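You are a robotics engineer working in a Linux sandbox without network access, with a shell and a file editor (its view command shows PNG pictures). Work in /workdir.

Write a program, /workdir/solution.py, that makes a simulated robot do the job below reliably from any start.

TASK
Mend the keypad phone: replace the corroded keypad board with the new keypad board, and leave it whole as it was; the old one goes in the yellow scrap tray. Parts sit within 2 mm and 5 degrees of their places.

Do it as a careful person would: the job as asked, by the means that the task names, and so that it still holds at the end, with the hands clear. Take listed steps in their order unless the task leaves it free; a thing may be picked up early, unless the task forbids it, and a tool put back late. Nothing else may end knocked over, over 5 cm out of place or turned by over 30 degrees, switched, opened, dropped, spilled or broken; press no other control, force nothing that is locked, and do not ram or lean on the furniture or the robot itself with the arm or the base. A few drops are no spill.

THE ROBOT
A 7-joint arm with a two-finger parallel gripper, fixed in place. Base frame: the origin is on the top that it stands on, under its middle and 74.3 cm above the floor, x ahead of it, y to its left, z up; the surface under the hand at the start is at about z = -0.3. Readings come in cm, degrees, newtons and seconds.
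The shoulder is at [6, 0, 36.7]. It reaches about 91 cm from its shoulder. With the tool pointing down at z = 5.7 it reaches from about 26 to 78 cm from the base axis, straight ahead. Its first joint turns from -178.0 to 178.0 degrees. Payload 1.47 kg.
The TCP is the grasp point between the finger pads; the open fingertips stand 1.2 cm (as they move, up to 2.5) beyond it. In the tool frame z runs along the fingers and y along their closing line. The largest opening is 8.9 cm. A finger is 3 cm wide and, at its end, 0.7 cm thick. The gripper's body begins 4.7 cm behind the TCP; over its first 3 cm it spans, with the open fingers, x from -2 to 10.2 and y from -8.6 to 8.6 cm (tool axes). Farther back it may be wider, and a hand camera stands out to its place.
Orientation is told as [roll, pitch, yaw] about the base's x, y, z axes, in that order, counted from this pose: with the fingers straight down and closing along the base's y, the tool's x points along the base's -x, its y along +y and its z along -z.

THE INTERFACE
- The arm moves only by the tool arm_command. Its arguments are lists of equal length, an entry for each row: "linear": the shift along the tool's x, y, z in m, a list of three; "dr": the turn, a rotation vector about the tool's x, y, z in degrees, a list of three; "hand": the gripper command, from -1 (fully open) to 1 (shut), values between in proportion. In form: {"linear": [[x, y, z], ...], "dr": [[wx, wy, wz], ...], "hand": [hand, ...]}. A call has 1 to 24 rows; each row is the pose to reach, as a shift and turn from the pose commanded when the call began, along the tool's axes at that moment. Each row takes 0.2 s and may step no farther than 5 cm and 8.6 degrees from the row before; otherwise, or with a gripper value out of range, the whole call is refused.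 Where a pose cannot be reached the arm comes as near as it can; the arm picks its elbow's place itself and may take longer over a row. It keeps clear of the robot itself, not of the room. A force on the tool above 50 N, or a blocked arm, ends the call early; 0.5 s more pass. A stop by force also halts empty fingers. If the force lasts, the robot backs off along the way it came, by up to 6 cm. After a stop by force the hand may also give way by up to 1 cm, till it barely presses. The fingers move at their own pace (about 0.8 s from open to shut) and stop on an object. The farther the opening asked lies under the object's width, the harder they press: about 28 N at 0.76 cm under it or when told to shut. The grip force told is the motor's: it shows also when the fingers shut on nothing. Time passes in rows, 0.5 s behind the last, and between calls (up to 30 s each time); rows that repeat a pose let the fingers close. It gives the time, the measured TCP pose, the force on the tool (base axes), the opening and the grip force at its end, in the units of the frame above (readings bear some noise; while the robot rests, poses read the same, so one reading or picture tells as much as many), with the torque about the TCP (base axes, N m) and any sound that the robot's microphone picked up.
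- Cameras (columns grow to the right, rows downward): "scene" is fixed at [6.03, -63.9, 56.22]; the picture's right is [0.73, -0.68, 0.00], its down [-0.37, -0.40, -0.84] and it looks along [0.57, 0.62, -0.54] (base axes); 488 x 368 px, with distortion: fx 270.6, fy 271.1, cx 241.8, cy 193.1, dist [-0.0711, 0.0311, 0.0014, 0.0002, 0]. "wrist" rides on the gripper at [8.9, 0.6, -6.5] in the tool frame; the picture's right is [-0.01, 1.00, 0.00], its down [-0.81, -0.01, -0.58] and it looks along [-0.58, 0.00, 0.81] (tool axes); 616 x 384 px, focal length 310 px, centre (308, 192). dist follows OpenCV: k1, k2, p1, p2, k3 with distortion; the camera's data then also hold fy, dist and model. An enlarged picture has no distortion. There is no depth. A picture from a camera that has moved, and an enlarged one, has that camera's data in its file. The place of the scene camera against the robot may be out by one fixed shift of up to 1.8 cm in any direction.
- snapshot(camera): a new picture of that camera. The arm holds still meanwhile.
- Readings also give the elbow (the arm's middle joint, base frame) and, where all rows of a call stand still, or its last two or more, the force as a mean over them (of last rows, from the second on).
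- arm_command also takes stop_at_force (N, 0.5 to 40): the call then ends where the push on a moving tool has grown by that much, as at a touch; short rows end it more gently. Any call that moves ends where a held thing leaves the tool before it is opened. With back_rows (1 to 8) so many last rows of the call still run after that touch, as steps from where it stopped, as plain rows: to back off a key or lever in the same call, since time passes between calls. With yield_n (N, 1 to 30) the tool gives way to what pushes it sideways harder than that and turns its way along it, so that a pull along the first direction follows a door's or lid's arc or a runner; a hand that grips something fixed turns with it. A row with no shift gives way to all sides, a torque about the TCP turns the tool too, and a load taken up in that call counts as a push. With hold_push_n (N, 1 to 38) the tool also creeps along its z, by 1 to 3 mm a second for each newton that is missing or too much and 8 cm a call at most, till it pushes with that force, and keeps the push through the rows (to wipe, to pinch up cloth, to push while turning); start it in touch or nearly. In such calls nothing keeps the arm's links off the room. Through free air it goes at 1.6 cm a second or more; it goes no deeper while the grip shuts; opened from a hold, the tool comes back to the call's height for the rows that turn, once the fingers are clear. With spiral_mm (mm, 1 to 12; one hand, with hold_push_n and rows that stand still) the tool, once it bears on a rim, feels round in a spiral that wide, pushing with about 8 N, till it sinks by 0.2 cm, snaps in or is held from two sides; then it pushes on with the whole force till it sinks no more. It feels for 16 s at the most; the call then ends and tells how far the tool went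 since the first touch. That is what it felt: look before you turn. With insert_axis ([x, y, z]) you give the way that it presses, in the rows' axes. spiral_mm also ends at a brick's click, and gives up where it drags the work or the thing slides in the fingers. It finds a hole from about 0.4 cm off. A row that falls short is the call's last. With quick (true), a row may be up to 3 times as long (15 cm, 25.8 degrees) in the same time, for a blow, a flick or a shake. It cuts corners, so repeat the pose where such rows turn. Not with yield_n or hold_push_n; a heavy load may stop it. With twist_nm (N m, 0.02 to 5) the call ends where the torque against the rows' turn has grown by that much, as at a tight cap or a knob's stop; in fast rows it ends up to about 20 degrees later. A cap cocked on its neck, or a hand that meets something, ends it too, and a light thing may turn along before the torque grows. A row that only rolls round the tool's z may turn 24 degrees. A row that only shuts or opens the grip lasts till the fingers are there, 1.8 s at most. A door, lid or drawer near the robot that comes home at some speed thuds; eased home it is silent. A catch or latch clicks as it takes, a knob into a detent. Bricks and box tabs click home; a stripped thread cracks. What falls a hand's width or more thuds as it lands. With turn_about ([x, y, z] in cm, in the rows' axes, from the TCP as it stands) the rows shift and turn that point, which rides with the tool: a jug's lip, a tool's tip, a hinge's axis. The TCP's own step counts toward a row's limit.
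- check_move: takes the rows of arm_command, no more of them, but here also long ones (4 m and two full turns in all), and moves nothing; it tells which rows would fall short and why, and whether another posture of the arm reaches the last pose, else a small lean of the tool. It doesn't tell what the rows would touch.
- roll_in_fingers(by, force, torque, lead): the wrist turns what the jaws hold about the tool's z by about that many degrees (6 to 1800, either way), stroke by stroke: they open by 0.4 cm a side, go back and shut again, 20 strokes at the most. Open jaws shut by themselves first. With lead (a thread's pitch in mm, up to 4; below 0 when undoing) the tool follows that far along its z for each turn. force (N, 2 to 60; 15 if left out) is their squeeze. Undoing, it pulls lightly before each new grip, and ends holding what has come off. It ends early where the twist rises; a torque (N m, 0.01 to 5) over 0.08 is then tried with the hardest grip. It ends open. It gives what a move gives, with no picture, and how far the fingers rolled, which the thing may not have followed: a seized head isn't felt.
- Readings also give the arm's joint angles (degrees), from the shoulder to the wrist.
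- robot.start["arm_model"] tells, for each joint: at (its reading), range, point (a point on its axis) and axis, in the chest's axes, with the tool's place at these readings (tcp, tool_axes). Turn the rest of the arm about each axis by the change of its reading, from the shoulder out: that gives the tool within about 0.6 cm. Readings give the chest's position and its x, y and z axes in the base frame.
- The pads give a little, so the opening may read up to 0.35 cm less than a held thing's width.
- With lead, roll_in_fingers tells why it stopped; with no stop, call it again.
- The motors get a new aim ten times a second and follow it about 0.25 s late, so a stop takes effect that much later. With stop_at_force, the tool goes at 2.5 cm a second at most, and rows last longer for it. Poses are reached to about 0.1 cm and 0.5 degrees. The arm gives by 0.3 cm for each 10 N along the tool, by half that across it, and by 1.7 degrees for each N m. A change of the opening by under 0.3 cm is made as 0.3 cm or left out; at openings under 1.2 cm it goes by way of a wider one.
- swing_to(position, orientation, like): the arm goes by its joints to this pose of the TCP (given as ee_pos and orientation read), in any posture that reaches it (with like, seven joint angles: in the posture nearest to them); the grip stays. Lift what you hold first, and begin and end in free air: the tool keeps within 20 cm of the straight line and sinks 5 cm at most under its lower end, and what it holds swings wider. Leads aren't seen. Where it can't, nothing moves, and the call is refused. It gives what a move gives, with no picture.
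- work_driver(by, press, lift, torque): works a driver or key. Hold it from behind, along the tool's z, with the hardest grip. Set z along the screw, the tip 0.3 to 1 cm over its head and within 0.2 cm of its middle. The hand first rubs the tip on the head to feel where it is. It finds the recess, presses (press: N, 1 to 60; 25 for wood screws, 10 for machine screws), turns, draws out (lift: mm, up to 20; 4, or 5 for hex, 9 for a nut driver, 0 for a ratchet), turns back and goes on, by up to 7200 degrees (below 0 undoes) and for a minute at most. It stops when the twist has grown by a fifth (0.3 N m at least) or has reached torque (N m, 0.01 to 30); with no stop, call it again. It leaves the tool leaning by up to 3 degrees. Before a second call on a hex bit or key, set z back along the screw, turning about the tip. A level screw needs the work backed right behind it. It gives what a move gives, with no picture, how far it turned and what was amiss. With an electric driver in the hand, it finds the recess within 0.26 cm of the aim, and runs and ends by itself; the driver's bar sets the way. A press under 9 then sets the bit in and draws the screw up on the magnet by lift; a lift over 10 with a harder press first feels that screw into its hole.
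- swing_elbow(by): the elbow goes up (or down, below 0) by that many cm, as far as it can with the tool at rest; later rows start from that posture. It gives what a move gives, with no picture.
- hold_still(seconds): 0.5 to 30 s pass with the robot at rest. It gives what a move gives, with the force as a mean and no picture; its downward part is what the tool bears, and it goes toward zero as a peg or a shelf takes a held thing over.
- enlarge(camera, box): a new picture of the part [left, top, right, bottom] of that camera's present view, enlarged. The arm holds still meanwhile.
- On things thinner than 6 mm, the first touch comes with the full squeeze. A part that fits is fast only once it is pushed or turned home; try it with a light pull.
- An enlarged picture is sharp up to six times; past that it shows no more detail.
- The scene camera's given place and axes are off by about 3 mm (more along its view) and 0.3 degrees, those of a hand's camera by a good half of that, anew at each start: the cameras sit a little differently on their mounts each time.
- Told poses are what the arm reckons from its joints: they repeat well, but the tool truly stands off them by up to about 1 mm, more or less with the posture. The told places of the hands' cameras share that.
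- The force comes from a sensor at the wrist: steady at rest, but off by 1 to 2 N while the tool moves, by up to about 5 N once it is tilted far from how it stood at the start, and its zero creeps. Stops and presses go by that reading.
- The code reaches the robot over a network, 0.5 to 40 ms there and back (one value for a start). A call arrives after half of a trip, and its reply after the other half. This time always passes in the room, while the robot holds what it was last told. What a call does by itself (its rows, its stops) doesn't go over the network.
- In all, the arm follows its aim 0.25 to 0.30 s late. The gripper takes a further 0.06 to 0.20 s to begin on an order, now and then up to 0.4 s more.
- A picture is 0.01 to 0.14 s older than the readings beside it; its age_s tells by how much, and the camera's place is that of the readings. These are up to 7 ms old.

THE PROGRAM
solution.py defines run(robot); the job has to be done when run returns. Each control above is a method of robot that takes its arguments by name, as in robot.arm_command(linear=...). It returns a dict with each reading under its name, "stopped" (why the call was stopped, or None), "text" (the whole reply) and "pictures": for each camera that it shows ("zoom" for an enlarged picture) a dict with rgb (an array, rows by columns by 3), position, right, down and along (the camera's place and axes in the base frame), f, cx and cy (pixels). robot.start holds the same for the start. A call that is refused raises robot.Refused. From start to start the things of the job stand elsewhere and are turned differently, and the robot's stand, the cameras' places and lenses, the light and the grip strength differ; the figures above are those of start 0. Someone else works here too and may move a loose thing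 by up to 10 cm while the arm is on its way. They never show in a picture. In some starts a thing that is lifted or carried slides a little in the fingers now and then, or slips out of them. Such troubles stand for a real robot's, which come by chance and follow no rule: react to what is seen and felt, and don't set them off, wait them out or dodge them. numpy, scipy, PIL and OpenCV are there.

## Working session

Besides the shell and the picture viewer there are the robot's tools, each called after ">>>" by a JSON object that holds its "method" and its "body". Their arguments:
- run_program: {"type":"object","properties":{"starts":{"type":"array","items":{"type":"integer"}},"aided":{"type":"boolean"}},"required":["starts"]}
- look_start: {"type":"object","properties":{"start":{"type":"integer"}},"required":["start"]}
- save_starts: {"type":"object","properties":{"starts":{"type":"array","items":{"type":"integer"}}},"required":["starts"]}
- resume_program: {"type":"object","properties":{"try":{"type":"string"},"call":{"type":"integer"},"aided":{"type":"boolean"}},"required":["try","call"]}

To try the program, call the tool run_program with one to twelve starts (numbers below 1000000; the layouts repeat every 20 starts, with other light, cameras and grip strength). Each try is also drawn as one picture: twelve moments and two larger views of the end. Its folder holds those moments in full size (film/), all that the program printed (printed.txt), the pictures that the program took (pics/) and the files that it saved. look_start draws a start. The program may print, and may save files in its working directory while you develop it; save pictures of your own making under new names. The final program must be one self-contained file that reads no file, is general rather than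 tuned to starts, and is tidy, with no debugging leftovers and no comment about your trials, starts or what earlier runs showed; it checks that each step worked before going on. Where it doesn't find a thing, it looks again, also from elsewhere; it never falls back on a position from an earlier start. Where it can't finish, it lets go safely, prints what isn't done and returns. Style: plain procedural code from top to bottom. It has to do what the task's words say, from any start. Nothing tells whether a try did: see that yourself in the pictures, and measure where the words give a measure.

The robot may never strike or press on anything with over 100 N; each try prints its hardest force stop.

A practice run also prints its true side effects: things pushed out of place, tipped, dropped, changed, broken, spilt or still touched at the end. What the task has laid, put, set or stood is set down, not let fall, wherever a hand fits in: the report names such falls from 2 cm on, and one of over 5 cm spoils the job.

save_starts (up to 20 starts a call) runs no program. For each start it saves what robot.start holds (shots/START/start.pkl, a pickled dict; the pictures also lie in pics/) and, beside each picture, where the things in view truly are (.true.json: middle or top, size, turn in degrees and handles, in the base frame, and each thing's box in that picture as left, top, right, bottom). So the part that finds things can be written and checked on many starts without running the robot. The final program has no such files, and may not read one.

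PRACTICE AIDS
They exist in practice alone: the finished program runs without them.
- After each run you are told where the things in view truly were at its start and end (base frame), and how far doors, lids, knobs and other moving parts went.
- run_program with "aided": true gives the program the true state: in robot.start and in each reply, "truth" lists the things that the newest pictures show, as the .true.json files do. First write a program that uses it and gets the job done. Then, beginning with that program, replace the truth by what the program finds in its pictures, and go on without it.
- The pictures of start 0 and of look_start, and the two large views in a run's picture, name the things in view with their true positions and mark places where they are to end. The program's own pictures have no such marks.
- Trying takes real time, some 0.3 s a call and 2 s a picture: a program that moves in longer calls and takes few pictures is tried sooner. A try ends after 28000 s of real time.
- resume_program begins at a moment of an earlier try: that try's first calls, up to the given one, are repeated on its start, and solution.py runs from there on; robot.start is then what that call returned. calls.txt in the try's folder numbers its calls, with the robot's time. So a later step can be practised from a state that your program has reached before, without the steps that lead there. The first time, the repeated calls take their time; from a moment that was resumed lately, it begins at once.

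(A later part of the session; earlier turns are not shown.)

```bash
cd /workdir && cat src/h_handle.py
```

```text
# ---------------------------------------------------------------- looking at parts

def parts_in(phone, scale):
    """The table of parts at the size that they have here, each at its seat in the phone."""
    parts = {}
    for name, part in PARTS.items():
        seat = phone @ pose(part["seat"][0] * scale, 0, part["seat"][1] * scale)
        faces = [dict(model=scaled(model, scale), size=np.multiply(size, scale), upright=not index)
                 for index, (model, size) in enumerate(part["faces"])]
        parts[name] = dict(part, name=name, seat=seat, at=seat, doubtful=[], faces=faces,
                           **faces[0])
    parts["dome sheet"]["perch"] = parts["display"]["seat"] @ pose(0.7, 0, 0.35 * scale)
    parts["earpiece"]["perch"] = parts["display"]["seat"] @ pose(yaw=-90)
    return parts


def apart(part, frame, other):
    """How far the corners of a part lie apart at two poses, sideways and in height."""
    change = corners(relative(frame, other), part["size"]) - corners(pose(), part["size"])
    return np.hypot(change[:, 0], change[:, 1]).max(), np.ptp([0, *change[:, 2]])


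def sighting(part, frame, score):
    """A copy of a part at a pose where it seems to lie.

    A plain face counts for less than the upright one, and an empty seat looks too much like it.
    """
    if not part["upright"]:
        score *= PLAIN_FACE * (np.hypot(*(frame - part["seat"])[:2, 3]) > 0.3)
    return dict(part, at=frame, score=score)


def best_first(sightings):
    return sorted(sightings, key=lambda seen: -seen["score"])


def measure(views, part, guess, reach, bows=(0,), others=()):
    """A part's pose near a guess, and its score. What the views cannot tell is kept as guessed."""
    cell = 0.03 if part["size"][0] < 6 else 0.05
    matches = [(*fit(views, model, frame, PARALLEL if views[1:] else IN_PLANE), model)
               for model in (bowed(part["model"], bow) for bow in bows)
               for _, frame in search(views[-1], model, guess, reach, 8, cell, 3)]
    matches.sort(key=lambda match: -match[1])
    plain, plain_score, model = matches[0]
    starts = [(model, frame) for frame, _, model in matches[:3]] + [(model, at) for at in others]
    free, free_score = max((fit(views, *start, FREE) for start in starts), key=lambda got: got[1])
    log('  measure', part['name'], len(views), P(relative(guess, plain))[:4], round(plain_score, 2), 'free', P(relative(guess, free)), round(free_score, 2), 'bow', round((model - part['model']).max(), 2)) #D
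    noise = 0.07 if views[1:] else 0.1
    differs = max(apart(part, plain, free)) > noise or tilt(relative(plain, free)) > 4.5
    if differs and free_score > plain_score + (0.06 if part["size"][0] > 2 else 0.12):
        return free, free_score
    return plain, plain_score


def inspect(arm, part):
    """Look closely, from three places, at where a part is thought to lie; gives a sighting."""
    tag(part['name'].split()[-1] + '_insp') #D
    guess = part["at"]
    over = level(guess, max(guess[2, 3] + 5.5, arm["phone"][2, 3] + CRUISE)) @ facing(guess)
    inward = -np.sign(relative(arm["phone"], over)[1, 3] + 3)
    aside = pose(*(5 * inward * arm["phone"][:3, 1])) @ over
    views = []
    for hand in (over, aside, over @ pose(x=4 if part["size"][0] > 2 else 6)):
        travel(arm, hand)
        if arm["gap"] < part["size"][1] - 0.2:
            set_gap(arm, part["size"][1] + 1)
        views.append(look(arm, corners(guess, part["size"], 0.8)))
    faces = [dict(part, portrait=views[0], **face) for face in part["faces"]]
    found = [sighting(face, *measure(views, face, level(guess), 0.8, others=[guess]))
             for face in faces]
    return found[0] if found[0]["score"] > part["seen"] + 0.12 else best_first(found)[0]


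def along_sight(view, frame, z):
    """A pose shifted to another height along a view's line of sight."""
    ray = (view["camera"] - frame)[:3, 3]
    return pose(*(ray * (z - frame[2, 3]) / ray[2])) @ frame


def glance(arm, part, guess):
    """A part's pose and score near a guess, as seen from where the hand is."""
    return measure([look(arm, corners(guess, part["size"], 0.8))], part, guess, 0.5)


def in_hand(arm, part, held):
    """How a part sits between the jaws, given how it should; None if it is not seen there."""
    places = (hand_pose(arm["reading"]) @ held, part["at"])
    view = look(arm, np.vstack([corners(place, part["size"], 0.6) for place in places]))
    bows = np.arange(0, 0.43, 0.06) if part["soft"] else (0,)
    frame, score = measure([view], part, view["hand"] @ held, 0.5, bows)
    left_below = fit([view], part["model"], part["at"], IN_PLANE)[1] if part["soft"] else 0
    log('   below', round(left_below, 2)) #D
    if score < max(0.36, 1.25 * left_below) or not jaws_fit(arm, part):
        return None
    if part["soft"] or not part["upright"]:  # bowed or tumbled, it looks farther off than it is
        frame = along_sight(view, frame, (view["hand"] @ held)[2, 3])
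    seen = relative(view["hand"], frame)
    turn = pose(yaw=90 * round(angles(seen)[0] / 90))
    return pose(seen[0, 3], 0, seen[2, 3], 0, angles(seen @ turn.T)[1]) @ turn


def features(rgb, valid):
    """The pixels of a picture's distinctive spots, and their descriptors."""
    finder = cv2.SIFT_create(contrastThreshold=0.02)
    spots, marks = finder.detectAndCompute(rgb.mean(2).astype(np.uint8), valid.astype(np.uint8))
    return np.reshape([spot.pt for spot in spots], (-1, 2)), marks


def pattern_of(board):
    """The distinctive spots on a board that has just been inspected, in its own frame."""
    image, valid = plan_view(board["portrait"], board["at"] @ pose(z=SHEET, roll=180), 6, 0.03)
    pixels, marks = features(image, valid)
    points = (pixels - len(image) // 2) * [0.03, -0.03]
    inside = np.all(np.abs(points) < board["size"][:2] / 2 - 0.1, 1)
    return points[inside], marks[inside]


def others_at_rest(arm, part):
    return [other for name, other in arm["parts"].items()
            if name != part["name"] and "rest" in other and lies_at(other, "rest")]


def recognise(arm, board, reach):
    """Know a board by its pattern; gives a sighting for each of the two tilts that would fit."""
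    view = look(arm, corners(level(board["at"]), board["size"], reach))
    for other in others_at_rest(arm, board):
        outer = project(view, corners(other["at"], other["size"])).astype(np.int32)
        cv2.fillConvexPoly(view["free"], cv2.convexHull(outer), 0.0)
    points, known = board["pattern"]
    pixels, marks = features(view["rgb"], view["free"])
    twins = cv2.BFMatcher().knnMatch(known, marks, 2) if min(len(points), len(pixels)) > 1 else []
    pairs = np.array([(points[first.queryIdx], pixels[first.trainIdx] - view["centre"])
                      for first, second in twins if first.distance < 0.8 * second.distance])
    if len(pairs) >= 10:
        pairs = pairs[cv2.findHomography(pairs[:, 1], pairs[:, 0], cv2.RANSAC, 0.1)[1][:, 0] > 0]
    log('  recognise', len(points), len(pairs)) #D
    if len(pairs) < 10:
        return []
    _, turns, shifts, _ = cv2.solvePnPGeneric(
        np.c_[pairs[:, 0], np.zeros(len(pairs))], pairs[:, 1] / view["f"], np.eye(3), None,
        flags=cv2.SOLVEPNP_IPPE)
    return [sighting(board, view["camera"] @ nudge(np.r_[shift, turn][:, 0]) @ pose(z=-SHEET), 1.0)
            for shift, turn in zip(shifts, turns) if np.isfinite(shift + turn).all()]


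def midway(part):
    middle = (part["seat"] + part.get("rest", part["at"]))[:3, 3] / 2
    return pose(*middle, angles(part["at"])[0])


def overview(arm, frame, vantage=(-4, 0)):
    """Go high above a place, open the jaws so that they hide little, and look."""
    x, y = relative(arm["phone"], frame)[:2, 3]
    travel(arm, camera_outward(arm["phone"] @ pose(x, min(y, 2), 20)) @ pose(*vantage))
    set_gap(arm, FULL_GAP)
    return look(arm)


def newly_dark(arm, part):
    """Sightings of a dark part, face by face, where its overview has darkened most."""
    plane, cell = level(midway(part), table_top(arm)[2, 3] + 1.5), 0.1
    before, was_free = plan_view(part["overview"], plane, 12, cell)
    after, free = plan_view(overview(arm, midway(part)), plane, 12, cell)
    change = np.log((before.max(2) + 10) / (after.max(2) + 10))
    change = (change - np.median(change[was_free & free])) * (was_free & free)
    spots = cv2.GaussianBlur(change, (0, 0), 3) - cv2.GaussianBlur(change, (0, 0), 10)
    guess = plane @ pose(*(np.array(cv2.minMaxLoc(spots)[3]) - len(spots) // 2) * cell, -0.2)
    log('  newly dark', round(spots.max(), 2), P(guess)) #D
    view = look(arm, corners(guess, part["size"], 1.5))
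    return [sighting(dict(part, **face), frame, score) for face in part["faces"]
            for score, frame in search(view, face["model"], guess, 0.45, 90, 0.04)]


def candidates(arm, part, reach, slopes):
    """The likeliest sightings of a part within a reach of its last place, from high above.

    Parts that look alike from either end are taken to have turned by less than a right angle.
    """
    length = part["size"].max()
    tiles = int(np.ceil(reach / (3 + length)))
    ticks = (2 * np.arange(tiles) + 1) * reach / tiles - reach
    slopes = slopes if length > 2 else [0]
    leans = [pose(yaw=way) @ pose(pitch=slope) @ pose(yaw=-way)
             for slope in slopes for way in range(0, 360, 45 if slope else 360)]
    heights = np.linspace(0.2, 2.5, int(2 + length / 4)) if slopes == [0] else (0.6, 2.0)
    arc = 90 if part["soft"] or length < 2 else 180
    found = []
    for x, y in itertools.product(ticks, ticks):
        tile = level(part["at"], table_top(arm)[2, 3]) @ pose(x, y)
        view = look(arm, corners(tile, (length, length, 2), reach / tiles))
        planes = [raised(tile, height) @ lean for height in heights for lean in leans]
        for face in part["faces"]:
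            matches = best_matches(view, [face["model"]], planes, reach / tiles + 0.3, arc,
                                   0.025 + 0.012 * length, 2)
            found += [sighting(dict(part, **face), frame, score) for score, frame, _ in matches]
    kept = []
    for seen in best_first(found):
        seen["at"] = along_sight(view, seen["at"], tile[2, 3] + 1.5)
        taken = [within(other["at"], other["size"], [seen["at"][:3, 3]])
                 for other in others_at_rest(arm, part)]
        taken += [distance(seen["at"], other["at"]) < 0.8 for other in kept]
        if len(kept) < 5 and not any(taken):
            log('  candidate', seen['upright'], seen['size'][2].round(1), round(seen['score'], 2), P(seen['at'])) #D
            kept.append(seen)
    return kept


def triangulate(arm, sightings):
    """Refine what has been sighted from here by a second look from aside."""
    looks = []
    for hand in (arm["aim"], pose(*(-7 * arm["phone"][:3, 1])) @ arm["aim"]):
        travel(arm, hand)
        looks.append([look(arm, corners(seen["at"], seen["size"], 1.2)) for seen in sightings])
    found = []
    for seen, *views in zip(sightings, *looks):
        fits = []
        for face, height in itertools.product(seen["faces"], np.linspace(0, 3.5, 8)):
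            start = along_sight(views[0], seen["at"], table_top(arm)[2, 3] + height)
            start = fit(views, face["model"], start, FREE, 0.35)[0]
            fits.append(sighting(dict(seen, **face), *fit(views, face["model"], start, FREE)))
        found.append(best_first(fits)[0])
        log('  triangulated', found[-1]['upright'], found[-1]['size'][2].round(1), P(found[-1]['at']), round(found[-1]['score'], 2)) #D
    return best_first(seen for seen in found if seen["score"] > 0.7 * seen["seen"]
                      and -0.8 < (seen["at"] - table_top(arm))[2, 3] < 4.5)


def seek(arm, part):
    """Look round, from several places, for a part that has been moved or has fallen."""
    found = [sighting(part, part["at"], 0.0)]
    for index, (place, vantage, reach, slopes) in enumerate(SEARCHES):
        tag(part['name'].split()[-1] + '_seek') #D
        lost = dict(part, at=midway(part)) if place == "midway" else part
        if index == 0 and "overview" in part:
            known = newly_dark(arm, part)
        else:
            overview(arm, lost["at"], vantage)
            known = "pattern" in part and recognise(arm, lost, reach)
        sure = part["seen"] + (0 if known else 0.2 - 0.02 * index)
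        for seen in triangulate(arm, known or candidates(arm, lost, reach, slopes)):
            if index > 2 or all(distance(seen["at"], place) > 0.5 for place in part["doubtful"]):
                found = best_first(found + [inspect(arm, seen)])
                if found[0]["score"] > sure:
                    break
        if found[0]["score"] > sure:
            return found[0]
    raise RuntimeError(f"the {part['name']} was not found")


def locate(arm, part, doubt=0.0):
    """Bring a part's pose up to date. With some doubt, it takes a better match to trust it."""
    seen, least = inspect(arm, part), part["seen"] * (1 if part["upright"] else PLAIN_FACE) + doubt
    log('LOCATE', part['name'], P(relative(part['at'], seen['at'])), round(seen['score'], 2), seen['upright'], seen['size'][2].round(1)); show_truth(part['name'].split()[-1]) #D
    if seen["score"] > 0.6 * least and apart(part, seen["at"], part["at"])[0] > 0.5:
        seen, least = inspect(arm, seen), max(least, part["seen"] + 0.1)
    if seen["score"] < least:
        seen = seek(arm, part)
        log('SOUGHT', part['name'], P(seen['at']), round(seen['score'], 2), seen['upright'], seen['size'][2].round(1)); show_truth(part['name'].split()[-1]) #D
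    rise = (seen["at"] - part["at"])[2, 3]
    part.update(seen)
    if tilt(part["at"]) < 1 and abs(rise) < 0.15:
        part["at"] = raised(part["at"], -rise / 2)
    if part["name"].endswith("board"):
        part["pattern"] = pattern_of(part)


# ---------------------------------------------------------------- moving parts

def jaws_fit(arm, part):
    """Whether the opening and the grip force are those of a hold on this part."""
    spare = arm["reading"]["finger_gap"] - part["width"]
    if part["soft"]:
        return -0.2 < spare < 0.08 and arm["reading"]["grasp_force"] < 8
    return abs(spare) < 0.1


def behind_corner(gap, pitch):
    """The hand's pose at this pitch, from the lower corners of the fingertips."""
    return pose(pitch=pitch) @ pose(-FINGER_WIDTH / 2 * np.sign(pitch), 0, tip_length(gap))


def place_of(part):
    """The name of the place that a part lies near, or None if it lies astray."""
    return next((place for place in ("seat", "rest", "perch")
                 if place in part and distance(part["at"], part[place]) < 1.2), None)


def lies_at(part, place):
    sideways, height = apart(part, part[place], part["at"])
    if place == "perch":
        return sideways < 0.45 and abs(angles(relative(part["perch"], part["at"]))[0]) < 10
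    if place == "seat":
        turn = np.degrees(np.linalg.norm(offset(part["seat"], part["at"])[3:]))
        return part["upright"] and sideways < part["play"] and height < part["proud"] and turn < 4
< truncated 9 characters >n part["upright"] and sideways < part["slack"] and height < 0.5


def within(frame, size, points):
    return np.all(np.abs(apply(np.linalg.inv(frame), points)[:, :2]) < np.divide(size[:2], 2), 1)


def ground(arm, part, points):
    """The height, under some points, of what is known to stand on the table beside a part."""
    table, scale = table_top(arm), arm["scale"]
    blocks = [(table, np.multiply(size, scale)) for size in HOLDER_BLOCKS]
    blocks += [(level(arm["mat"], table[2, 3]), MAT_SIZE)]
    blocks += [(other["at"], other["size"]) for other in others_at_rest(arm, part)]
    tops = [within(frame, size, points) * (frame[2, 3] - table[2, 3] + size[2])
            for frame, size in blocks]
    tray, size = arm["parts"]["old board"]["rest"], np.multiply(TRAY_SIZE, scale)
    rim = within(tray, size, points) & ~within(tray, size - 1.2, points)
    return table[2, 3] + np.max(tops + [rim * size[2]], 0)


def crowding(arm, part, frame, margin):
    """How much stands in the way within a margin round a part, were it to lie at this pose."""
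    ticks = np.linspace(-1, 1, 25)
    grid = np.array([(x, y, 0) for x in ticks for y in ticks])
    points = apply(level(frame), grid * (part["size"] / 2 + margin))
    return np.mean(ground(arm, part, points) > frame[2, 3] + 0.25)


def rest_for(arm, part):
    """A part's own rest on the spare mat, or else the nearest clear spot in front of the phone."""
    if "spare" in part:
        return arm["mat"] @ pose(*(part["spare"] * arm["stretch"]))
    spots = [table_top(arm) @ pose(x, -part["aside"] - y)
             for y in (0, 3, 6) for x in (-5, -6.5, -8, -2, 1, 4)]
    return min(spots, key=lambda spot: crowding(arm, part, spot, 2.2))


def clearance(arm, part, grip):
    """How far the fingers, opened for a grip, stay above what is under them."""
    half, tip = (grip["width"] + part["room"]) / 2, tip_length(grip["width"])
    points = apply(grip["hand"], [(x, side * (half + y), z - tip) for side in (-1, 1)
                                  for x in np.linspace(-1.5, 1.5, 7)
                                  for y, z in ((0, 0), (0.35, 0), (0.7, 0), (1.2, 1.4))])
    return (points[:, 2] - ground(arm, part, points)).min()


def plan_grip(arm, part, frame, way, goal):
    """A way to hold a part at a pose, with the hand's pose and the place where it then goes.

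    A part that is held unfit for its goal goes to its perch or its rest, to be gripped anew.
    """
    if "perch" in part and goal != "on edge" and (way["bite"] or not part["upright"]):
        goal = "perch"
    elif way["turn"]:
        goal = "rest"
    across = 0 if way["turn"] % 180 else 1
    width = way["width"] * arm["scale"] if way["width"] else part["size"][across]
    spot = frame @ pose(yaw=way["turn"]) @ pose(way["x"], 0, way["height"])
    move = part[goal] @ np.linalg.inv(part["at"])
    if way["bite"]:
        hand = camera_outward(spot) @ behind_corner(width, way["pitch"])
    else:
        hand = spot @ behind_corner(width, way["pitch"]) @ facing(spot, move @ spot)
        hand = hand @ pose(yaw=180 * (angles(hand)[1] < -22))
    return dict(way, hand=hand, width=width, goal=goal)


def grips_to_try(arm, part, goal):
    """The grips that may suit a part as it lies, the likeliest first."""
    in_seat, on_rest, *others = part["holds"]
    place, frame = place_of(part), part["at"]
    usual = []
    if place and part["upright"]:
        way = in_seat if place == "seat" else on_rest
        usual = [plan_grip(arm, part, level(frame, part["seat"][2, 3]) if way["bite"] else frame,
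                           way, goal)]
        if part["soft"] or lies_at(part, place):
            return usual * TRIES
    if len(part["faces"]) > 1:
        frame = level(frame @ pose(z=part["size"][2] - 0.2)) @ pose(z=-0.15)
    grips = [plan_grip(arm, part, frame, way, goal) for way in others]
    log('   clearances', [round(clearance(arm, part, grip), 2) for grip in grips]) #D
    grips = [grip for grip in grips if clearance(arm, part, grip) > -0.3 and tilt(frame) < 40]
    return usual + sorted(grips, key=lambda grip: -min(-0.05, clearance(arm, part, grip)))


def steepest_bite(arm, part, grip, afresh):
    """Lean half way over a part, and from there find the steepest pose that is in reach.

    The pads are rounded at their ends: the more they lean, the sharper are their lower corners.
    """
    width, pitch = grip["width"], grip["pitch"]
    move = part[grip["goal"]] @ np.linalg.inv(part["at"])
    spot = grip["hand"] @ np.linalg.inv(behind_corner(width, pitch))
    hands = [spot @ behind_corner(width, share * pitch) for share in (1, 0.85, 0.7, 0.5)]
    if afresh:
        glide(arm, level(arm["aim"], LOOKOUT_Z))
    travel(arm, raised(hands[-1], 2))
    for hand in hands:
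        if in_reach(arm, [raised(end, rise) for end in (hand, move @ hand) for rise in (2, 0)]):
            break
    log('   lean', angles(hand)[1].round(), arm['reading']['joint angles']) #D
    return hand


def aim_bite(arm, part, hand, height):
    """Centre a bite by another look with the hand leaning, and set its depth by a touch."""
    seen, score = glance(arm, part, part["at"])
    if score > part["seen"] and distance(seen, part["at"]) < 0.3:
        shift = pose(*(seen - part["at"])[:2, 3])
        hand, part["at"] = shift @ hand, shift @ part["at"]
    set_gap(arm, 1.0)
    glide(arm, raised(hand, 1.0), 0.4)
    touch(arm, 1.5)
    rest(arm)
    longer = (tip_length(1.0) - tip_length(part["width"])) * hand[2, 2]
    error = arm["reading"]["ee_pos"][2] - longer - hand[2, 3] - (SHEET - height)
    log('   top', round(error, 3)) #D
    glide(arm, raised(hand, 1.5), 0.4)
    return raised(hand, np.clip(error, -0.2, 0.2))


def rehearse_grip(arm, wide, narrow):
    """The jaws stop in steps that shift at each full opening: find steps that suit a soft part."""
    for attempt in range(30):
        set_gap(arm, wide)
        set_gap(arm, narrow)
        if abs(arm["reading"]["finger_gap"] - narrow) < 0.018 + 0.002 * attempt:
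            break
        set_gap(arm, FULL_GAP - 0.13 * (attempt % 15))
    log('  rehearsed', attempt, round(narrow, 3), arm["reading"]["finger_gap"]) #D


def let_go(arm, depth=0.0, cramped=False):
    """Lower what is held by up to this depth until it lands, open the jaws and rise.

    Cramped between the display's brackets, the jaws open only a little until they are above them.
    """
    if depth > 0:
        touch(arm, depth, 1.5)
    if cramped:
        set_gap(arm, 3.25 * arm["scale"] - 1.5)
        glide(arm, raised(arm["aim"], 0.45), 0.2)
    set_gap(arm, arm["load"]["width"] + (0.8 if cramped else 0.45))
    arm["load"] = None
    glide(arm, raised(arm["aim"], 1.5), 0.4)


def lift_off_pins(arm):
    """Raise a gripped part a little; tells whether the board and its display stayed down."""
    display = arm["parts"]["display"]
    before, first_score = glance(arm, display, display["at"])
    for _ in range(2):
        glide(arm, raised(arm["aim"], 0.33), 0.1)
        if first_score > 0.6:
            after, score = glance(arm, display, before)
            if score < 0.7 * first_score or apart(display, before, after)[1] > 0.15:
                log('  BOARD CAME UP'); show_truth('keypad board') #D
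                return False
    return True


def pick(arm, part, grip, misses=0):
    """Grip a part and lift it clear; gives its pose in the hand, or None if that failed."""
    tag(part['name'].split()[-1] + '_pick') #D
    hand, bite, part["width"] = grip["hand"], grip["bite"], grip["width"]
    wide, narrow = part["width"] + part["room"], part["width"] - part["squeeze"]
    if bite:
        hand = steepest_bite(arm, part, grip, misses % 2)
    if not travel(arm, raised(hand, 1.5)):
        return None
    if bite:
        hand = aim_bite(arm, part, hand, grip["height"])
    hand = raised(hand, (0, -0.02, 0.02)[misses % 3])
    if part["soft"]:
        rehearse_grip(arm, wide, narrow)
    set_gap(arm, wide + 0.03 * abs(angles(hand)[2]))
    settle(arm, raised(hand, 1.0), 0.05, 0.1)
    if touch(arm, 0.9, 4.0):
        brief(arm, 'BLOCKED') #D
        glide(arm, raised(hand, 1.5), 0.4)
        return None
    settle(arm, hand, 0.025, 0.02, 0.25)
    log('   miss', P(relative(hand, hand_pose(arm['reading']))), arm['reading']['joint angles']) #D
    set_gap(arm, narrow)
    arm["load"] = part
    brief(arm, f"grip {part['width'] - arm['reading']['finger_gap']:.3f} {arm['reading']['ee_pos'][2] - hand[2, 3]:.3f}") #D
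    held = relative(hand_pose(arm["reading"]), part["at"])
    on_pins = part["soft"] and distance(part["seat"], part["at"]) < 1
    binds = on_pins and bite and arm["reading"]["grasp_force"] > 0.75 + 0.2 * misses
    if jaws_fit(arm, part) and not binds and (not on_pins or lift_off_pins(arm)):
        glide(arm, raised(hand, 1.1), 0.2)
        held = in_hand(arm, part, held)
        brief(arm, 'up'); show_truth(part['name'].split()[-1]) #D
        if held is not None and not (on_pins and tilt(hand @ held) > 8.5):
            return held
    log('  PICK FAILED', part['name'], 'bite' * bool(bite), 'binds' * bool(binds)) #D
    let_go(arm, arm["aim"][2, 3] - hand[2, 3])
    return None


def put(arm, part, held, goal):
    """Set a held part down and let it go. In its seat, feel about until it goes all the way."""
    tag(part['name'].split()[-1] + '_put') #D
    target, hover = part[goal], part["depth"] + 0.15
    cruise = part["cruise"] if place_of(part) else CRUISE
    for shift in FEELS:
        if not travel(arm, raised(target @ np.linalg.inv(held), hover + 0.4), 1.5, cruise):
            log('  CARRY STOPPED'); show_truth(part['name'].split()[-1]) #D
            slipped = "left the tool" in arm["reading"]["text"]
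            carried = hand_pose(arm["reading"]) @ held
            part["at"] = level(carried, table_top(arm)[2, 3] + 0.4)
            if not slipped or in_hand(arm, part, held) is None:
                return let_go(arm, 0 if slipped else carried[2, 3] - table_top(arm)[2, 3])
            continue
        part["at"] = target
        seen = in_hand(arm, part, held)
        held = held if seen is None else seen
        if seen is None: log('  UNSEEN'); show_truth(part['name'].split()[-1]) #D
        above = raised(target @ pose(*shift) @ np.linalg.inv(held), hover)
        settle(arm, above, 0.02 if goal == "seat" or part["soft"] and goal == "perch" else 0.1)
        log('   hover', P(relative(target, hand_pose(arm['reading']) @ held)), arm['reading']['joint angles']) #D
        touch(arm, hover + part["sink"], 1.5)
        brief(arm, 'down') #D
        rest(arm)
        height = relative(target, hand_pose(arm["reading"]) @ held)[2, 3]
        log('   at', P(relative(target, hand_pose(arm["reading"]) @ held))) #D
        if seen is None or goal != "seat" or height < part["depth"] / 2 or not jaws_fit(arm, part):
            break
    return let_go(arm, cramped=goal == "on edge")


def drag(arm, part):
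    """Draw a part a little way downhill or into the open, under the shut fingertips' corners."""
    frame = part["at"]
    ways = [pose(yaw=yaw)[:3, 0] for yaw in range(0, 360, 15)]
    if tilt(frame) > 4:
        way = max(ways, key=lambda way: way @ frame[:3, 2])
    else:
        way = min(ways, key=lambda way: sum(crowding(arm, part, pose(*(2.4 * way)) @ frame, margin)
                                            for margin in (0, 0.5, 1, 2)))
    ahead = pose(*apply(frame, [0, 0, part["size"][2]]), np.degrees(np.arctan2(way[1], way[0])))
    log('DRAG', part['name'], P(ahead)) #D
    part["doubtful"].append(frame)
    set_gap(arm, 0.0)
    travel(arm, raised(ahead @ behind_corner(0.0, -11) @ facing(ahead), 1.0))
    for _ in range(4):
        if touch(arm, 1.6):
            pressed = raised(arm["aim"], -0.15)
            follow(arm, [pose(*(length * way)) @ pressed for length in (0, 0, 0.2, 0.4, 0.6)],
                   stop_at_force=12)
            brief(arm, 'dragged') #D
            part["at"] = pose(*(0.55 * way)) @ part["at"]
        glide(arm, raised(arm["aim"], 0.6), 0.4)


def roll_over(arm, part):
    """Tip a part that has tumbled onto its next face, by taking it leaning and straightening up."""
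    length, _, height = part["size"]
    middle = (length * np.sin(np.radians(ROLL)) + height * np.cos(np.radians(ROLL))) / 2
    part["on edge"] = part["perch"] @ pose(z=middle, pitch=-ROLL) @ pose(z=-height / 2)
    part["at"] = level(part["at"], part["perch"][2, 3])
    log('ROLL') #D
    grip = plan_grip(arm, part, part["at"], hold(0.11, pitch=ROLL - 12), "on edge")
    held = pick(arm, part, dict(grip, bite=False))
    if held is not None:
        put(arm, part, held, "on edge")
        part["at"] = part["perch"]


def transfer(arm, part, goal):
    """Move a part to its seat or its rest, trying again until it is seen to lie there."""
    checkpoint(arm, part['name'] + '_' + goal) #D
    misses = 0
    for attempt in range(TRIES):
        if part["soft"] and attempt % 4 == 3:
            check_board(arm)
        hemmed_in = "aside" in part and misses == 2 and place_of(part) == "rest"
        if hemmed_in or (part["name"], goal) == ("old board", "rest"):
            arm["parts"]["old board"]["rest"] = find_tray(arm)
        if hemmed_in:
            part["rest"], misses = rest_for(arm, part), 0
        locate(arm, part)
        log('TRANSFER', part['name'], goal, attempt, P(relative(part[goal], part["at"])), lies_at(part, goal)) #D
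        if lies_at(part, goal):
            part.pop("overview", None)
            return
        if attempt == 0 and part["name"] == "earpiece":
            part["overview"] = overview(arm, midway(part))
        grips = grips_to_try(arm, part, goal)
        if not part["upright"] and lies_at(part, "perch"):
            roll_over(arm, part)
        elif misses >= len(grips):
            drag(arm, part)
            misses = 0
        else:
            held = pick(arm, part, grips[misses], misses)
            if held is not None:
                put(arm, part, held, grips[misses]["goal"])
            misses = misses + 1 if held is None else 0
    raise RuntimeError(f"the {part['name']} could not be put in its place")


def seat_board(arm):
    """See to it that the board lies in its seat, and take the seats on it from how it lies."""
    board = arm["board"]
    transfer(arm, board, "seat")
    for name in ON_BOARD:
        x, z = np.subtract(PARTS[name]["seat"], BOARD["seat"]) * arm["scale"]
        arm["parts"][name]["seat"] = level(board["at"]) @ pose(x, 0, z)


def check_board(arm):
    """Once the board is covered, the display on it tells whether it has left its seat."""
    display = inspect(arm, arm["parts"]["display"])
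    log('CHECK', P(relative(display['seat'], display['at'])), round(display['score'], 2)) #D
    if display["score"] > display["seen"] and not lies_at(display, "seat"):
        arm["board"]["faces"] = arm["parts"]["old board"]["faces"]
        seat_board(arm)
```

```bash
cd /workdir && cat dev/t38.py && cat dev/t34.py && cat src/i_run.py && ls -d tries/* 2>/dev/null | tail -30; ls
```

```text
exec(open('/workdir/dev/v.py').read())
import json,re
def log(*a): print(*a)
l=[l for l in open('/workdir/runs/054_start314/log.txt') if 'CAL' in l][0]; m=re.search(r'CAL \[(.*?)\] (\S+)',l)
ph=pose(*[float(x) for x in m[1].split()][:4]); sc=float(m[2]); parts=parts_in(ph,sc)
mount=V('054_start314/030_*')[0]['r']['mount']
def W(n):
    j=json.load(open(f'/workdir/runs/059_start414/pics/{n}_zoom.json')); j['rgb']=cv2.imread(f'/workdir/runs/059_start414/pics/{n}_zoom.png')[:,:,::-1]
    return make_view(j,camera_pose(j)@np.linalg.inv(mount),3.2,mount)
d=parts['display']
for trio in ((211,215,218),(276,279,282)):
    vs=[W(n) for n in trio]
    best=max(((fit([vs[0]],d['model'],search(vs[0],d['model'],raised(d['at'],z),.8,8,.03)[0][1],IN_PLANE),z) for z in np.arange(-1,1,.05)),key=lambda t:t[0][1])
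    print('best',best[0][1].round(2),best[1].round(2))
    for dz in (0,-.1,.1):
        b,s0=measure([vs[0]],d,raised(best[0][0],dz),.5)
        for v in vs[1:]:
            a,s=measure([v],d,b,.5); print('      ->',round(s/s0,2),np.round(apart(d,b,a),2))
import sys,glob,cv2,json,numpy as np
sys.path.insert(0,'/workdir/dev')
ims=[]
for d in sorted(glob.glob(f'/workdir/runs/{sys.argv[1]}_start*')):
    fs=sorted(glob.glob(d+'/pics/*zoom.png'),key=lambda f:int(f.split('/')[-1].split('_')[0]))
    im=cv2.imread(fs[-1])[:,150:470].copy(); cv2.putText(im,d[-3:],(3,16),0,.6,(255,0,255),2); ims.append(im)
while len(ims)%4: ims.append(ims[0]*0)
cv2.imwrite('/workdir/pics/m.png',np.vstack([np.hstack(ims[k:k+4]) for k in range(0,len(ims),4)]))


# ---------------------------------------------------------------- the job

def survey(arm):
    """Find the phone, the spare mat, the scrap tray and the new board."""
    find_phone(arm)
    parts = arm["parts"] = parts_in(arm["phone"], arm["scale"])
    arm["mat"], arm["stretch"] = find_mat(arm)
    parts["old board"]["rest"] = find_tray(arm)
    board = parts["new board"]
    board["at"] = find_new_board(arm)
    locate(arm, board, doubt=0.17)  # its contacts alone would also fit it end for end
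    board["rest"] = board["at"]


def take_apart(arm):
    """Lay aside the front shell and all that sits on the old board."""
    parts = arm["parts"]
    arm["board"] = parts["old board"]
    for name in ["front shell"] + ON_BOARD[::-1]:
        if name in arm.get('skip', ()): continue #D
        parts[name]["rest"] = rest_for(arm, parts[name])
        transfer(arm, parts[name], "rest")
        arm["mat"] = level(arm["mat"], parts["front shell"]["at"][2, 3])


def scrap_board(arm):
    """Lay the old board in the scrap tray."""
    transfer(arm, arm["parts"]["old board"], "rest")


def rebuild(arm):
    """Seat the new board and the parts on it, then check those that still show once more."""
    arm["board"] = arm["parts"]["new board"]
    for name in ON_BOARD:
        if name != "keymat":
            seat_board(arm)
        transfer(arm, arm["parts"][name], "seat")
    check_board(arm)
    for name in ("earpiece", "display", "keymat"):
        transfer(arm, arm["parts"][name], "seat")


def close_shell(arm):
    """Put the shell on and press it, harder each time, until it stands as low as at the start."""
    shell = arm["parts"]["front shell"]
    transfer(arm, shell, "seat")
    checkpoint(arm, 'press') #D
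    for force in (12, 20, 28, 35, 40, 40):
        over_shell(arm)
        touch(arm, 2.2, 2.0)
        touch(arm, 2.2, force)
        brief(arm, 'press') #D
        glide(arm, raised(arm["aim"], 2.5), 0.4)
        proud = feel_shell(arm) - arm["phone"][2, 3]
        locate(arm, shell)
        log('SHELL', force, proud, P(relative(shell['seat'], shell['at']))) #D
        if proud < 0.06 and max(apart(shell, shell["seat"], shell["at"])) < 0.15:
            return
    raise RuntimeError("the front shell did not snap shut")


def run(robot):
    steps = [("find the things", survey), ("take the phone apart", take_apart),
             ("scrap the old board", scrap_board), ("rebuild it on the new board", rebuild),
             ("close the shell", close_shell)]
    arm = connect(robot)
    if '_STATE' in globals(): arm, steps = restore(robot), steps[_STATE['_step']:] #D
    try:
        while steps:
            _N['step'] = 5 - len(steps) #D
            steps[0][1](arm)
            steps.pop(0)
        print("The phone is mended and the corroded board is in the scrap tray.")
    except Exception as problem:
        print(f"Stopped: {problem}. Not done: {', '.join(name for name, _ in steps)}.")
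        if arm["load"]:
            let_go(arm, arm["aim"][2, 3] - tip_length(arm["gap"]) - table_top(arm)[2, 3])
    glide(arm, raised(arm["aim"], min(15, LOOKOUT_Z - arm["aim"][2, 3])))
dev
pics
runs
shots
solution.py
src
start0
```

```bash
cd /workdir && cat src/d_table.py && cat src/b_const.py
```

```text
# ---------------------------------------------------------------- the parts

def hold(height, x=0.0, pitch=0.0, turn=0.0, width=None):
    """A way to hold a part: where the fingertips go, their pitch and turn, and the width between
    them if that is not the part's whole width. At a steep pitch their corners bite at a low edge.
    """
    return dict(height=height, x=x, pitch=pitch, turn=turn, width=width, bite=pitch >= 20)


# Each part at its nominal size.
#   faces: its edge model and size when upright and, if it can tumble, on its other faces
#   seen: the share of its edges that shows that it is there
#   seat: its x and z in the phone; depth: how far it sinks past the tops of its guides
#   play, proud: how far it may stand beside and above its seat
#   spare: its rest on the spare mat, or aside: how far in front of the phone it rests
#   slack: how far off its rest it may lie
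#   holds: in its seat, on its rest, and then those to try wherever else it lies
#   room, squeeze: how much wider and narrower than the held width the jaws go
#   soft: it bends, so it takes only the lightest grip
#   sink: how far the hand may go on past the part's place to feel it land
#   cruise: the least height of the TCP over the phone's seam between its seat and its rest
RIGID = dict(squeeze=0.25, soft=False, sink=0.4, play=0.15, proud=0.15, slack=1.2, seen=0.5,
             cruise=3.4)
SOFT = dict(RIGID, squeeze=0.085, soft=True)
BOARD = dict(RIGID, seat=(0, 0.3), depth=0.45, room=0.7, seen=0.4,
             holds=[hold(-0.26), hold(-0.4), hold(-0.2), hold(0.11, -0.1, 20, width=3.65),
                    hold(-0.2, 2.8), hold(-0.2, -2.8)])
PARTS = {
    "front shell": dict(
        RIGID, faces=[(shell_model(), SHELL_SIZE)], seat=(0, 0), depth=1.0, proud=0.5,
        spare=(0, 7.7), room=1.1, squeeze=0.9, cruise=4.2,
        holds=[hold(0.16, x) for x in (0, 0, 0, 2.5, -2.5)] + [hold(0.55)]),
    "keymat": dict(
        SOFT, faces=[(keymat_model(), (4.6, 3.8, 0.5))], seat=(2.75, 0.52), depth=0.3,
        spare=(-3.75, -0.33), room=0.8, sink=0.05,
        holds=[hold(height, 0.2, width=3.27) for height in (0.2, 0.17, 0.2, 0.2, 0.2)]),
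    "dome sheet": dict(
        SOFT, faces=[(dome_model(), (4.6, 3.8, 0.12))], seen=0.42, seat=(2.75, 0.42), depth=0.6,
        spare=(3.75, -0.33), room=0.6, sink=-0.14, play=0.22,
        holds=[hold(0, pitch=60), hold(-0.18)] * 3),
    "display": dict(
        RIGID, faces=[(display_model(), (4.2, 3.4, 0.35))], seat=(-2.0, 0.42), depth=0.22,
        aside=14.0, room=0.8,
        holds=[hold(0.05)] * 2 + [hold(0.05, x, turn=turn) for x in (0, 1.3, -1.3)
                                  for turn in (0, 90)]),
    "earpiece": dict(
        RIGID, faces=[(earpiece_model(), (0.7, 1.4, 0.35)), dark_block(0.66, 1.4, 0.35, 0.12),
                      dark_block(0.35, 1.39, 0.7, 0)], seat=(-4.64, 0.42), depth=0.2, room=0.6,
        aside=7.5, holds=[hold(0.165, -0.25, -11)]
        + [hold(0.1, -0.25, -11, turn) for turn in (0, 0, 180, 90, 270)]
        + [hold(0.1, x, -11, turn) for x, turn in ((0.3, 90), (0.3, 270), (0.1, 0), (0.1, 180))]),
    "old board": dict(BOARD, faces=[(board_model(), BOARD_SIZE)], slack=2.8),
    "new board": dict(BOARD, faces=[(np.vstack([board_model(), contacts_model()]), BOARD_SIZE)]),
}
ON_BOARD = ["earpiece", "display", "dome sheet", "keymat"]
FULL_GAP = 8.9
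FINGER_WIDTH = 3.0
SHOULDER_X = 6.0
TOOL_AXES = np.diag([-1.0, 1.0, -1.0])   # the tool's axes in the upright frame used for the hand
FAINT_EDGE = 2.0                         # grey levels a pixel
TIGHT = 0.04                             # how near a fitted edge lies to the pictured one
IN_PLANE = [1, 1, 1e-3, 0.01, 0.01, 10]  # how far a fit may shift and turn a pose, axis by axis
PARALLEL = [1, 1, 0.5, 0.01, 0.01, 10]
FREE = [1, 1, 0.5, 8, 8, 10]
PLAIN_FACE = 0.85                        # what a match of a plain dark face counts for
SHEET = 0.1                              # thickness of a board and of the dome sheet
ROLL = 76                                # a tilt that tips the earpiece onto its next face
CRUISE = 4.6                             # height of the TCP over the phone's seam between places
SHELL_SIZE = (11.2, 4.7, 0.95)
BOARD_SIZE = (10.4, 4.0, 0.3)
MAT_SIZE = (15.0, 23.0, 0.42)
TRAY_SIZE = (13.9, 8.5, 2.2)
HOLDER_BLOCKS = [(11.2, 4.7, 2.1), (14.2, 3.8, 1.8), (15.4, 7.4, 1.35), (19.4, 2.2, 0.4)]
LOOKOUT_Z = 35.0
LOOKOUTS = [(20, 36, 35), (15, 26, 35), (20, 50, 35), (0, 32, 0), (50, 38, 35), (-20, 40, 35),
            (-20, 54, 35), (50, 52, 35), (45, 32, 0), (-45, 32, 0), (80, 36, 35)]
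TRIES = 30
FEELS = [(0, 0), (0, 0), (0.05, 0), (-0.05, 0), (0, 0.05), (0, -0.05)]

# Searches for a lost part: round which place, where the hand looks from, how far, at what tilts.
SEARCHES = [("last", (-4, 0), 4.4, [0]), ("last", (-7, -2), 4.4, [0, 14, 30]),
            ("last", (-4, 0), 13, [0]), ("midway", (-4, 0), 13, [0]),
            ("last", (-10, 0), 4.4, [0, 20, 40]), ("last", (0, 3), 8.5, [0, 10, 25]),
            ("midway", (-7, 0), 15, [0, 20]), ("last", (-10, -3), 13, [0, 20])]
```

```bash
cd /workdir && python dev/t34.py 059 && ls runs | tail -50 | tr '\n' ' '; ls runs/059_start414 runs/059_start414/film; cat runs/059_start414/printed.txt
```

```text
053_start314 053_start317 053_start318 053_start325 054_start301 054_start304 054_start305 054_start308 054_start311 054_start312 054_start314 054_start317 055_start301 055_start304 055_start305 055_start311 055_start312 055_start317 056_start301 056_start304 056_start305 056_start311 056_start312 057_start301 057_start304 057_start305 057_start311 057_start312 058_start400 058_start401 058_start402 058_start403 058_start404 058_start405 058_start406 058_start407 058_start408 058_start409 058_start410 058_start411 059_start412 059_start413 059_start414 059_start415 059_start416 059_start417 059_start418 059_start419 059_start524 059_start631 runs/059_start414:
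calls.txt
film
film.png
pics
printed.txt
solution.py

runs/059_start414/film:
00_0s.png
01_79s.png
02_180s.png
03_279s.png
04_528s.png
05_802s.png
06_1098s.png
07_1498s.png
08_2045s.png
09_2388s.png
10_2788s.png
11_3246s.png
Stopped: the keymat could not be put in its place. Not done: take the phone apart, scrap the old board, rebuild it on the new board, close the shell.
```

View /workdir/pics/m.png

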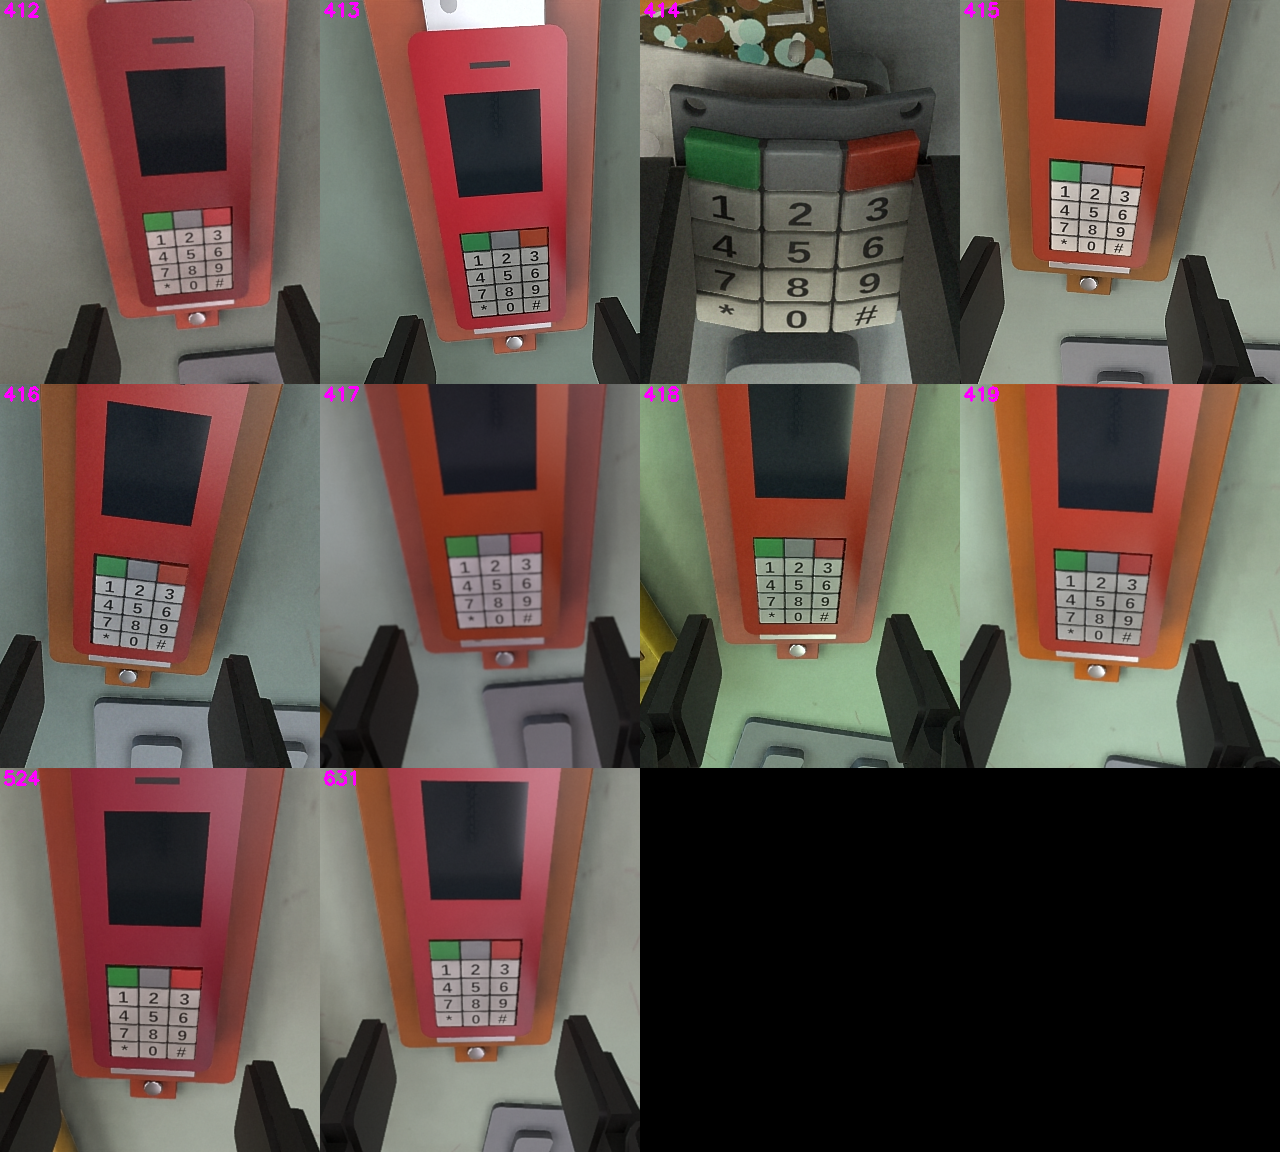

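```bash
cd /workdir && grep -n -A8 "grip " runs/054_start314/log.txt | sed -n 1,60p | cut -c1-200; ls runs/*/log.txt | wc -l
```

```text
10:[40|11] felt [45.66, 23.59, 4.69] [-0.1, 0.0, -130.0] F [0.6, 0.4, 0.5] gap 3.36 grip 0.1 []
11-[41|11] CAL [  45.185   23.069    1.252 -130.024   -0.004   -0.108] 1.0321844288016009 [ 0.068 -0.055  0.08  -0.054 -0.018 -0.052] touch -0.008685698695866995
12-[47|13] hunt spare mat 0.74 0.79 [  58.123   36.888    0.283 -130.024]
13-[51|15] hunt scrap tray 0.81 0.69 [  64.112   12.293   -0.924 -130.381]
14-[53|16] hunt scrap tray 0.72 0.76 [  26.084   12.472   -0.924 -134.31 ]
15-[59|18] hunt scrap tray 0.94 0.96 [  26.01    12.485   -0.924 -135.024]
16-[65|20] hunt new board 0.59 0.76 [  36.754    6.596    0.211 -127.563]
17-[77|23]   measure new board 3 [-0.053 -0.034  0.106 -0.181] 0.76 free [-0.057 -0.031  0.103 -0.219 -0.169 -0.229] 0.77 bow 0.0
18-[77|23] LOCATE new board [-0.053 -0.034  0.106 -0.181 -0.001 -0.   ] 0.76 True 0.3
--
26:[93|26] grip 0.011 0.001 [45.19, 23.06, 3.7] [0.0, 0.3, -130.0] F [0.7, -0.6, 0.4] gap 4.84 grip 23.0 []
27-[96|27]   measure front shell 1 [-0.     0.019 -0.     0.013] 0.82 free [ 0.012  0.019 -0.019  0.012 -0.035  0.036] 0.85 bow 0.0
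28-[96|27]    below 0
29:[96|27] up [45.15, 23.11, 4.82] [-0.1, 0.3, -130.0] F [0.1, 0.2, 0.1] gap 4.84 grip 23.4 []
30-[96|27]    TRUE red front shell [45.1, 23.1, 2.9] [11.6, 4.9, 1.0] -130.0 0 [2.4, 3.4]
31-[101|28]   measure front shell 1 [-0.003 -0.008 -0.    -0.049] 0.87 free [ 0.016 -0.006 -0.026 -0.031 -0.067  0.071] 0.95 bow 0.0
32-[101|28]    below 0
33-[102|28]    hover [-0.004 -0.008  1.135  0.025  0.002 -0.1  ] [28.6, 61.1, 0.2, 71.9, 0.0, 46.7, -21.3]
34:[103|28] down [64.01, 31.92, 2.77] [-0.1, 0.3, -130.0] F [-0.4, 0.0, 0.8] gap 4.84 grip 23.1 ['stopped in row 14: the force on the tool changed b']
35-[104|28]    at [ 0.004 -0.001  0.015  0.025  0.002 -0.1  ]
36-[115|31]   measure front shell 3 [ 0.025 -0.002 -0.013  0.018] 0.78 free [ 0.031  0.002 -0.021  0.013 -0.112  0.346] 0.8 bow 0.0
37-[115|31] LOCATE front shell [ 0.025 -0.002 -0.013  0.018 -0.001  0.   ] 0.78 True 1.0
38-[115|31]    TRUE red front shell [64.0, 31.9, 0.8] [11.6, 4.9, 1.0] -130.0 0 [0.3, 1.3]
39-[115|31] TRANSFER front shell rest 1 [ 0.025 -0.002 -0.007  0.018 -0.001  0.   ] True
40-[124|34]   measure keymat 3 [-0.008 -0.003 -0.019 -0.058] 0.86 free [-0.011 -0.002 -0.017 -0.015  0.318  0.161] 0.87 bow 0.0
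41-[124|34] LOCATE keymat [-0.008 -0.003 -0.019 -0.058  0.     0.   ] 0.86 True 0.5
42-[124|34]    TRUE rubber keymat [43.4, 20.9, 2.1] [4.8, 3.9, 0.5] -130.0 0 [1.8, 2.3]
--
46:[156|34] grip 0.065 0.031 [43.25, 20.77, 4.47] [0.3, 0.2, -130.1] F [-0.2, 0.6, 0.9] gap 3.31 grip 1.2 []
47-[158|35]   measure display 1 [-0.045 -0.005 -0.    -0.095] 0.63 free [ 0.003 -0.013 -0.086  0.037 -0.071 -0.006] 0.89 bow 0.0
48-[161|36]   measure display 1 [ 0.006  0.023 -0.     0.058] 0.64 free [ 0.049  0.015 -0.084  0.184 -0.084 -0.142] 0.9 bow 0.0
49-[164|37]   measure display 1 [ 0.022 -0.011 -0.     0.109] 0.68 free [ 0.057 -0.015 -0.076  0.18  -0.068 -0.206] 0.9 bow 0.0
50-[167|38]   measure keymat 1 [-0.036  0.002  0.     0.047] 0.88 free [ 0.042  0.007 -0.077 -0.025 -0.747  0.072] 0.93 bow 0.06
51-[167|38]    below 0.29
52:[167|38] up [43.21, 20.75, 5.54] [0.3, 0.2, -130.1] F [0.0, 0.2, 0.4] gap 3.31 grip 1.2 []
53-[167|38]    TRUE rubber keymat [43.3, 20.9, 3.2] [4.8, 3.9, 0.5] -130.0 0 [2.9, 3.5]
54-[172|39]   measure keymat 1 [-0.009 -0.011  0.     0.176] 0.86 free [ 0.082 -0.008 -0.09   0.037 -0.883 -0.307] 0.91 bow 0.06
55-[172|39]    below 0.27
56-[175|39]    hover [-0.015  0.016  0.475 -0.075  0.3   -0.2  ] [35.3, 63.5, 1.3, 68.2, -1.3, 47.9, -13.1]
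57:[176|39] down [60.09, 39.69, 2.98] [-0.2, 0.4, -130.1] F [-0.5, -0.1, 0.2] gap 3.31 grip 1.2 ['stopped in row 5: the force on the tool changed by']
58-[177|39]    at [-0.031  0.025  0.005 -0.075  0.2   -0.2  ]
59-[188|42]   measure keymat 3 [ 0.006  0.005  0.011 -0.109] 0.86 free [ 0.007  0.006  0.009 -0.098 -0.024  0.107] 0.86 bow 0.0
60-[188|42] LOCATE keymat [ 0.006  0.005  0.011 -0.109 -0.     0.   ] 0.86 True 0.5
61-[188|42]    TRUE rubber keymat [60.2, 39.8, 0.6] [4.8, 3.9, 0.5] -130.0 0 [0.3, 0.9]
62-[188|42] TRANSFER keymat rest 1 [ 0.006  0.005  0.005 -0.109 -0.     0.   ] True
63-[197|45]   measure dome sheet 3 [ 0.016  0.016 -0.076  0.177] 0.69 free [ 0.016  0.014 -0.077  0.361  0.326  0.581] 0.7 bow 0.0
64-[197|45] LOCATE dome sheet [ 0.016  0.016 -0.076  0.177  0.     0.   ] 0.69 True 0.1
65-[197|45]    TRUE white dome sheet [43.4, 20.9, 1.8] [4.8, 3.9, 0.1] -130.0 0 [1.7, 1.8]
--
72:[219|46] grip 0.082 0.009 [42.54, 19.92, 4.2] [0.1, 60.0, -129.8] F [0.0, 0.3, 0.5] gap 3.84 grip 1.2 []
73-[219|46]   PICK FAILED dome sheet bite binds
74-[231|49]   measure dome sheet 3 [ 0.057 -0.014 -0.029 -0.   ] 0.79 free [ 0.058 -0.015 -0.027  0.038  0.181  0.031] 0.79 bow 0.0
75-[231|49] LOCATE dome sheet [ 0.057 -0.014 -0.029 -0.    -0.    -0.   ] 0.79 True 0.1
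76-[231|49]    TRUE white dome sheet [43.4, 20.9, 1.8] [4.8, 3.9, 0.1] -130.0 0 [1.7, 1.8]
77-[231|49] TRANSFER dome sheet rest 1 [18.131 -0.688  1.347  0.177  0.     0.   ] False
78-[236|49]    lean 60.0 [-7.6, 34.6, 27.7, 153.4, -4.9, -29.5, -32.8]
79-[240|50]   measure dome sheet 1 [-0.079 -0.002  0.    -0.037] 0.89 free [-0.074 -0.002  0.031 -0.057 -0.187  0.164] 0.89 bow 0.0
80-[244|50]    top -0.006
--
83:[278|50] grip 0.082 0.019 [42.55, 19.9, 4.18] [-0.3, 59.7, -130.0] F [-0.2, 0.6, 0.9] gap 3.84 grip 0.5 []
112
```

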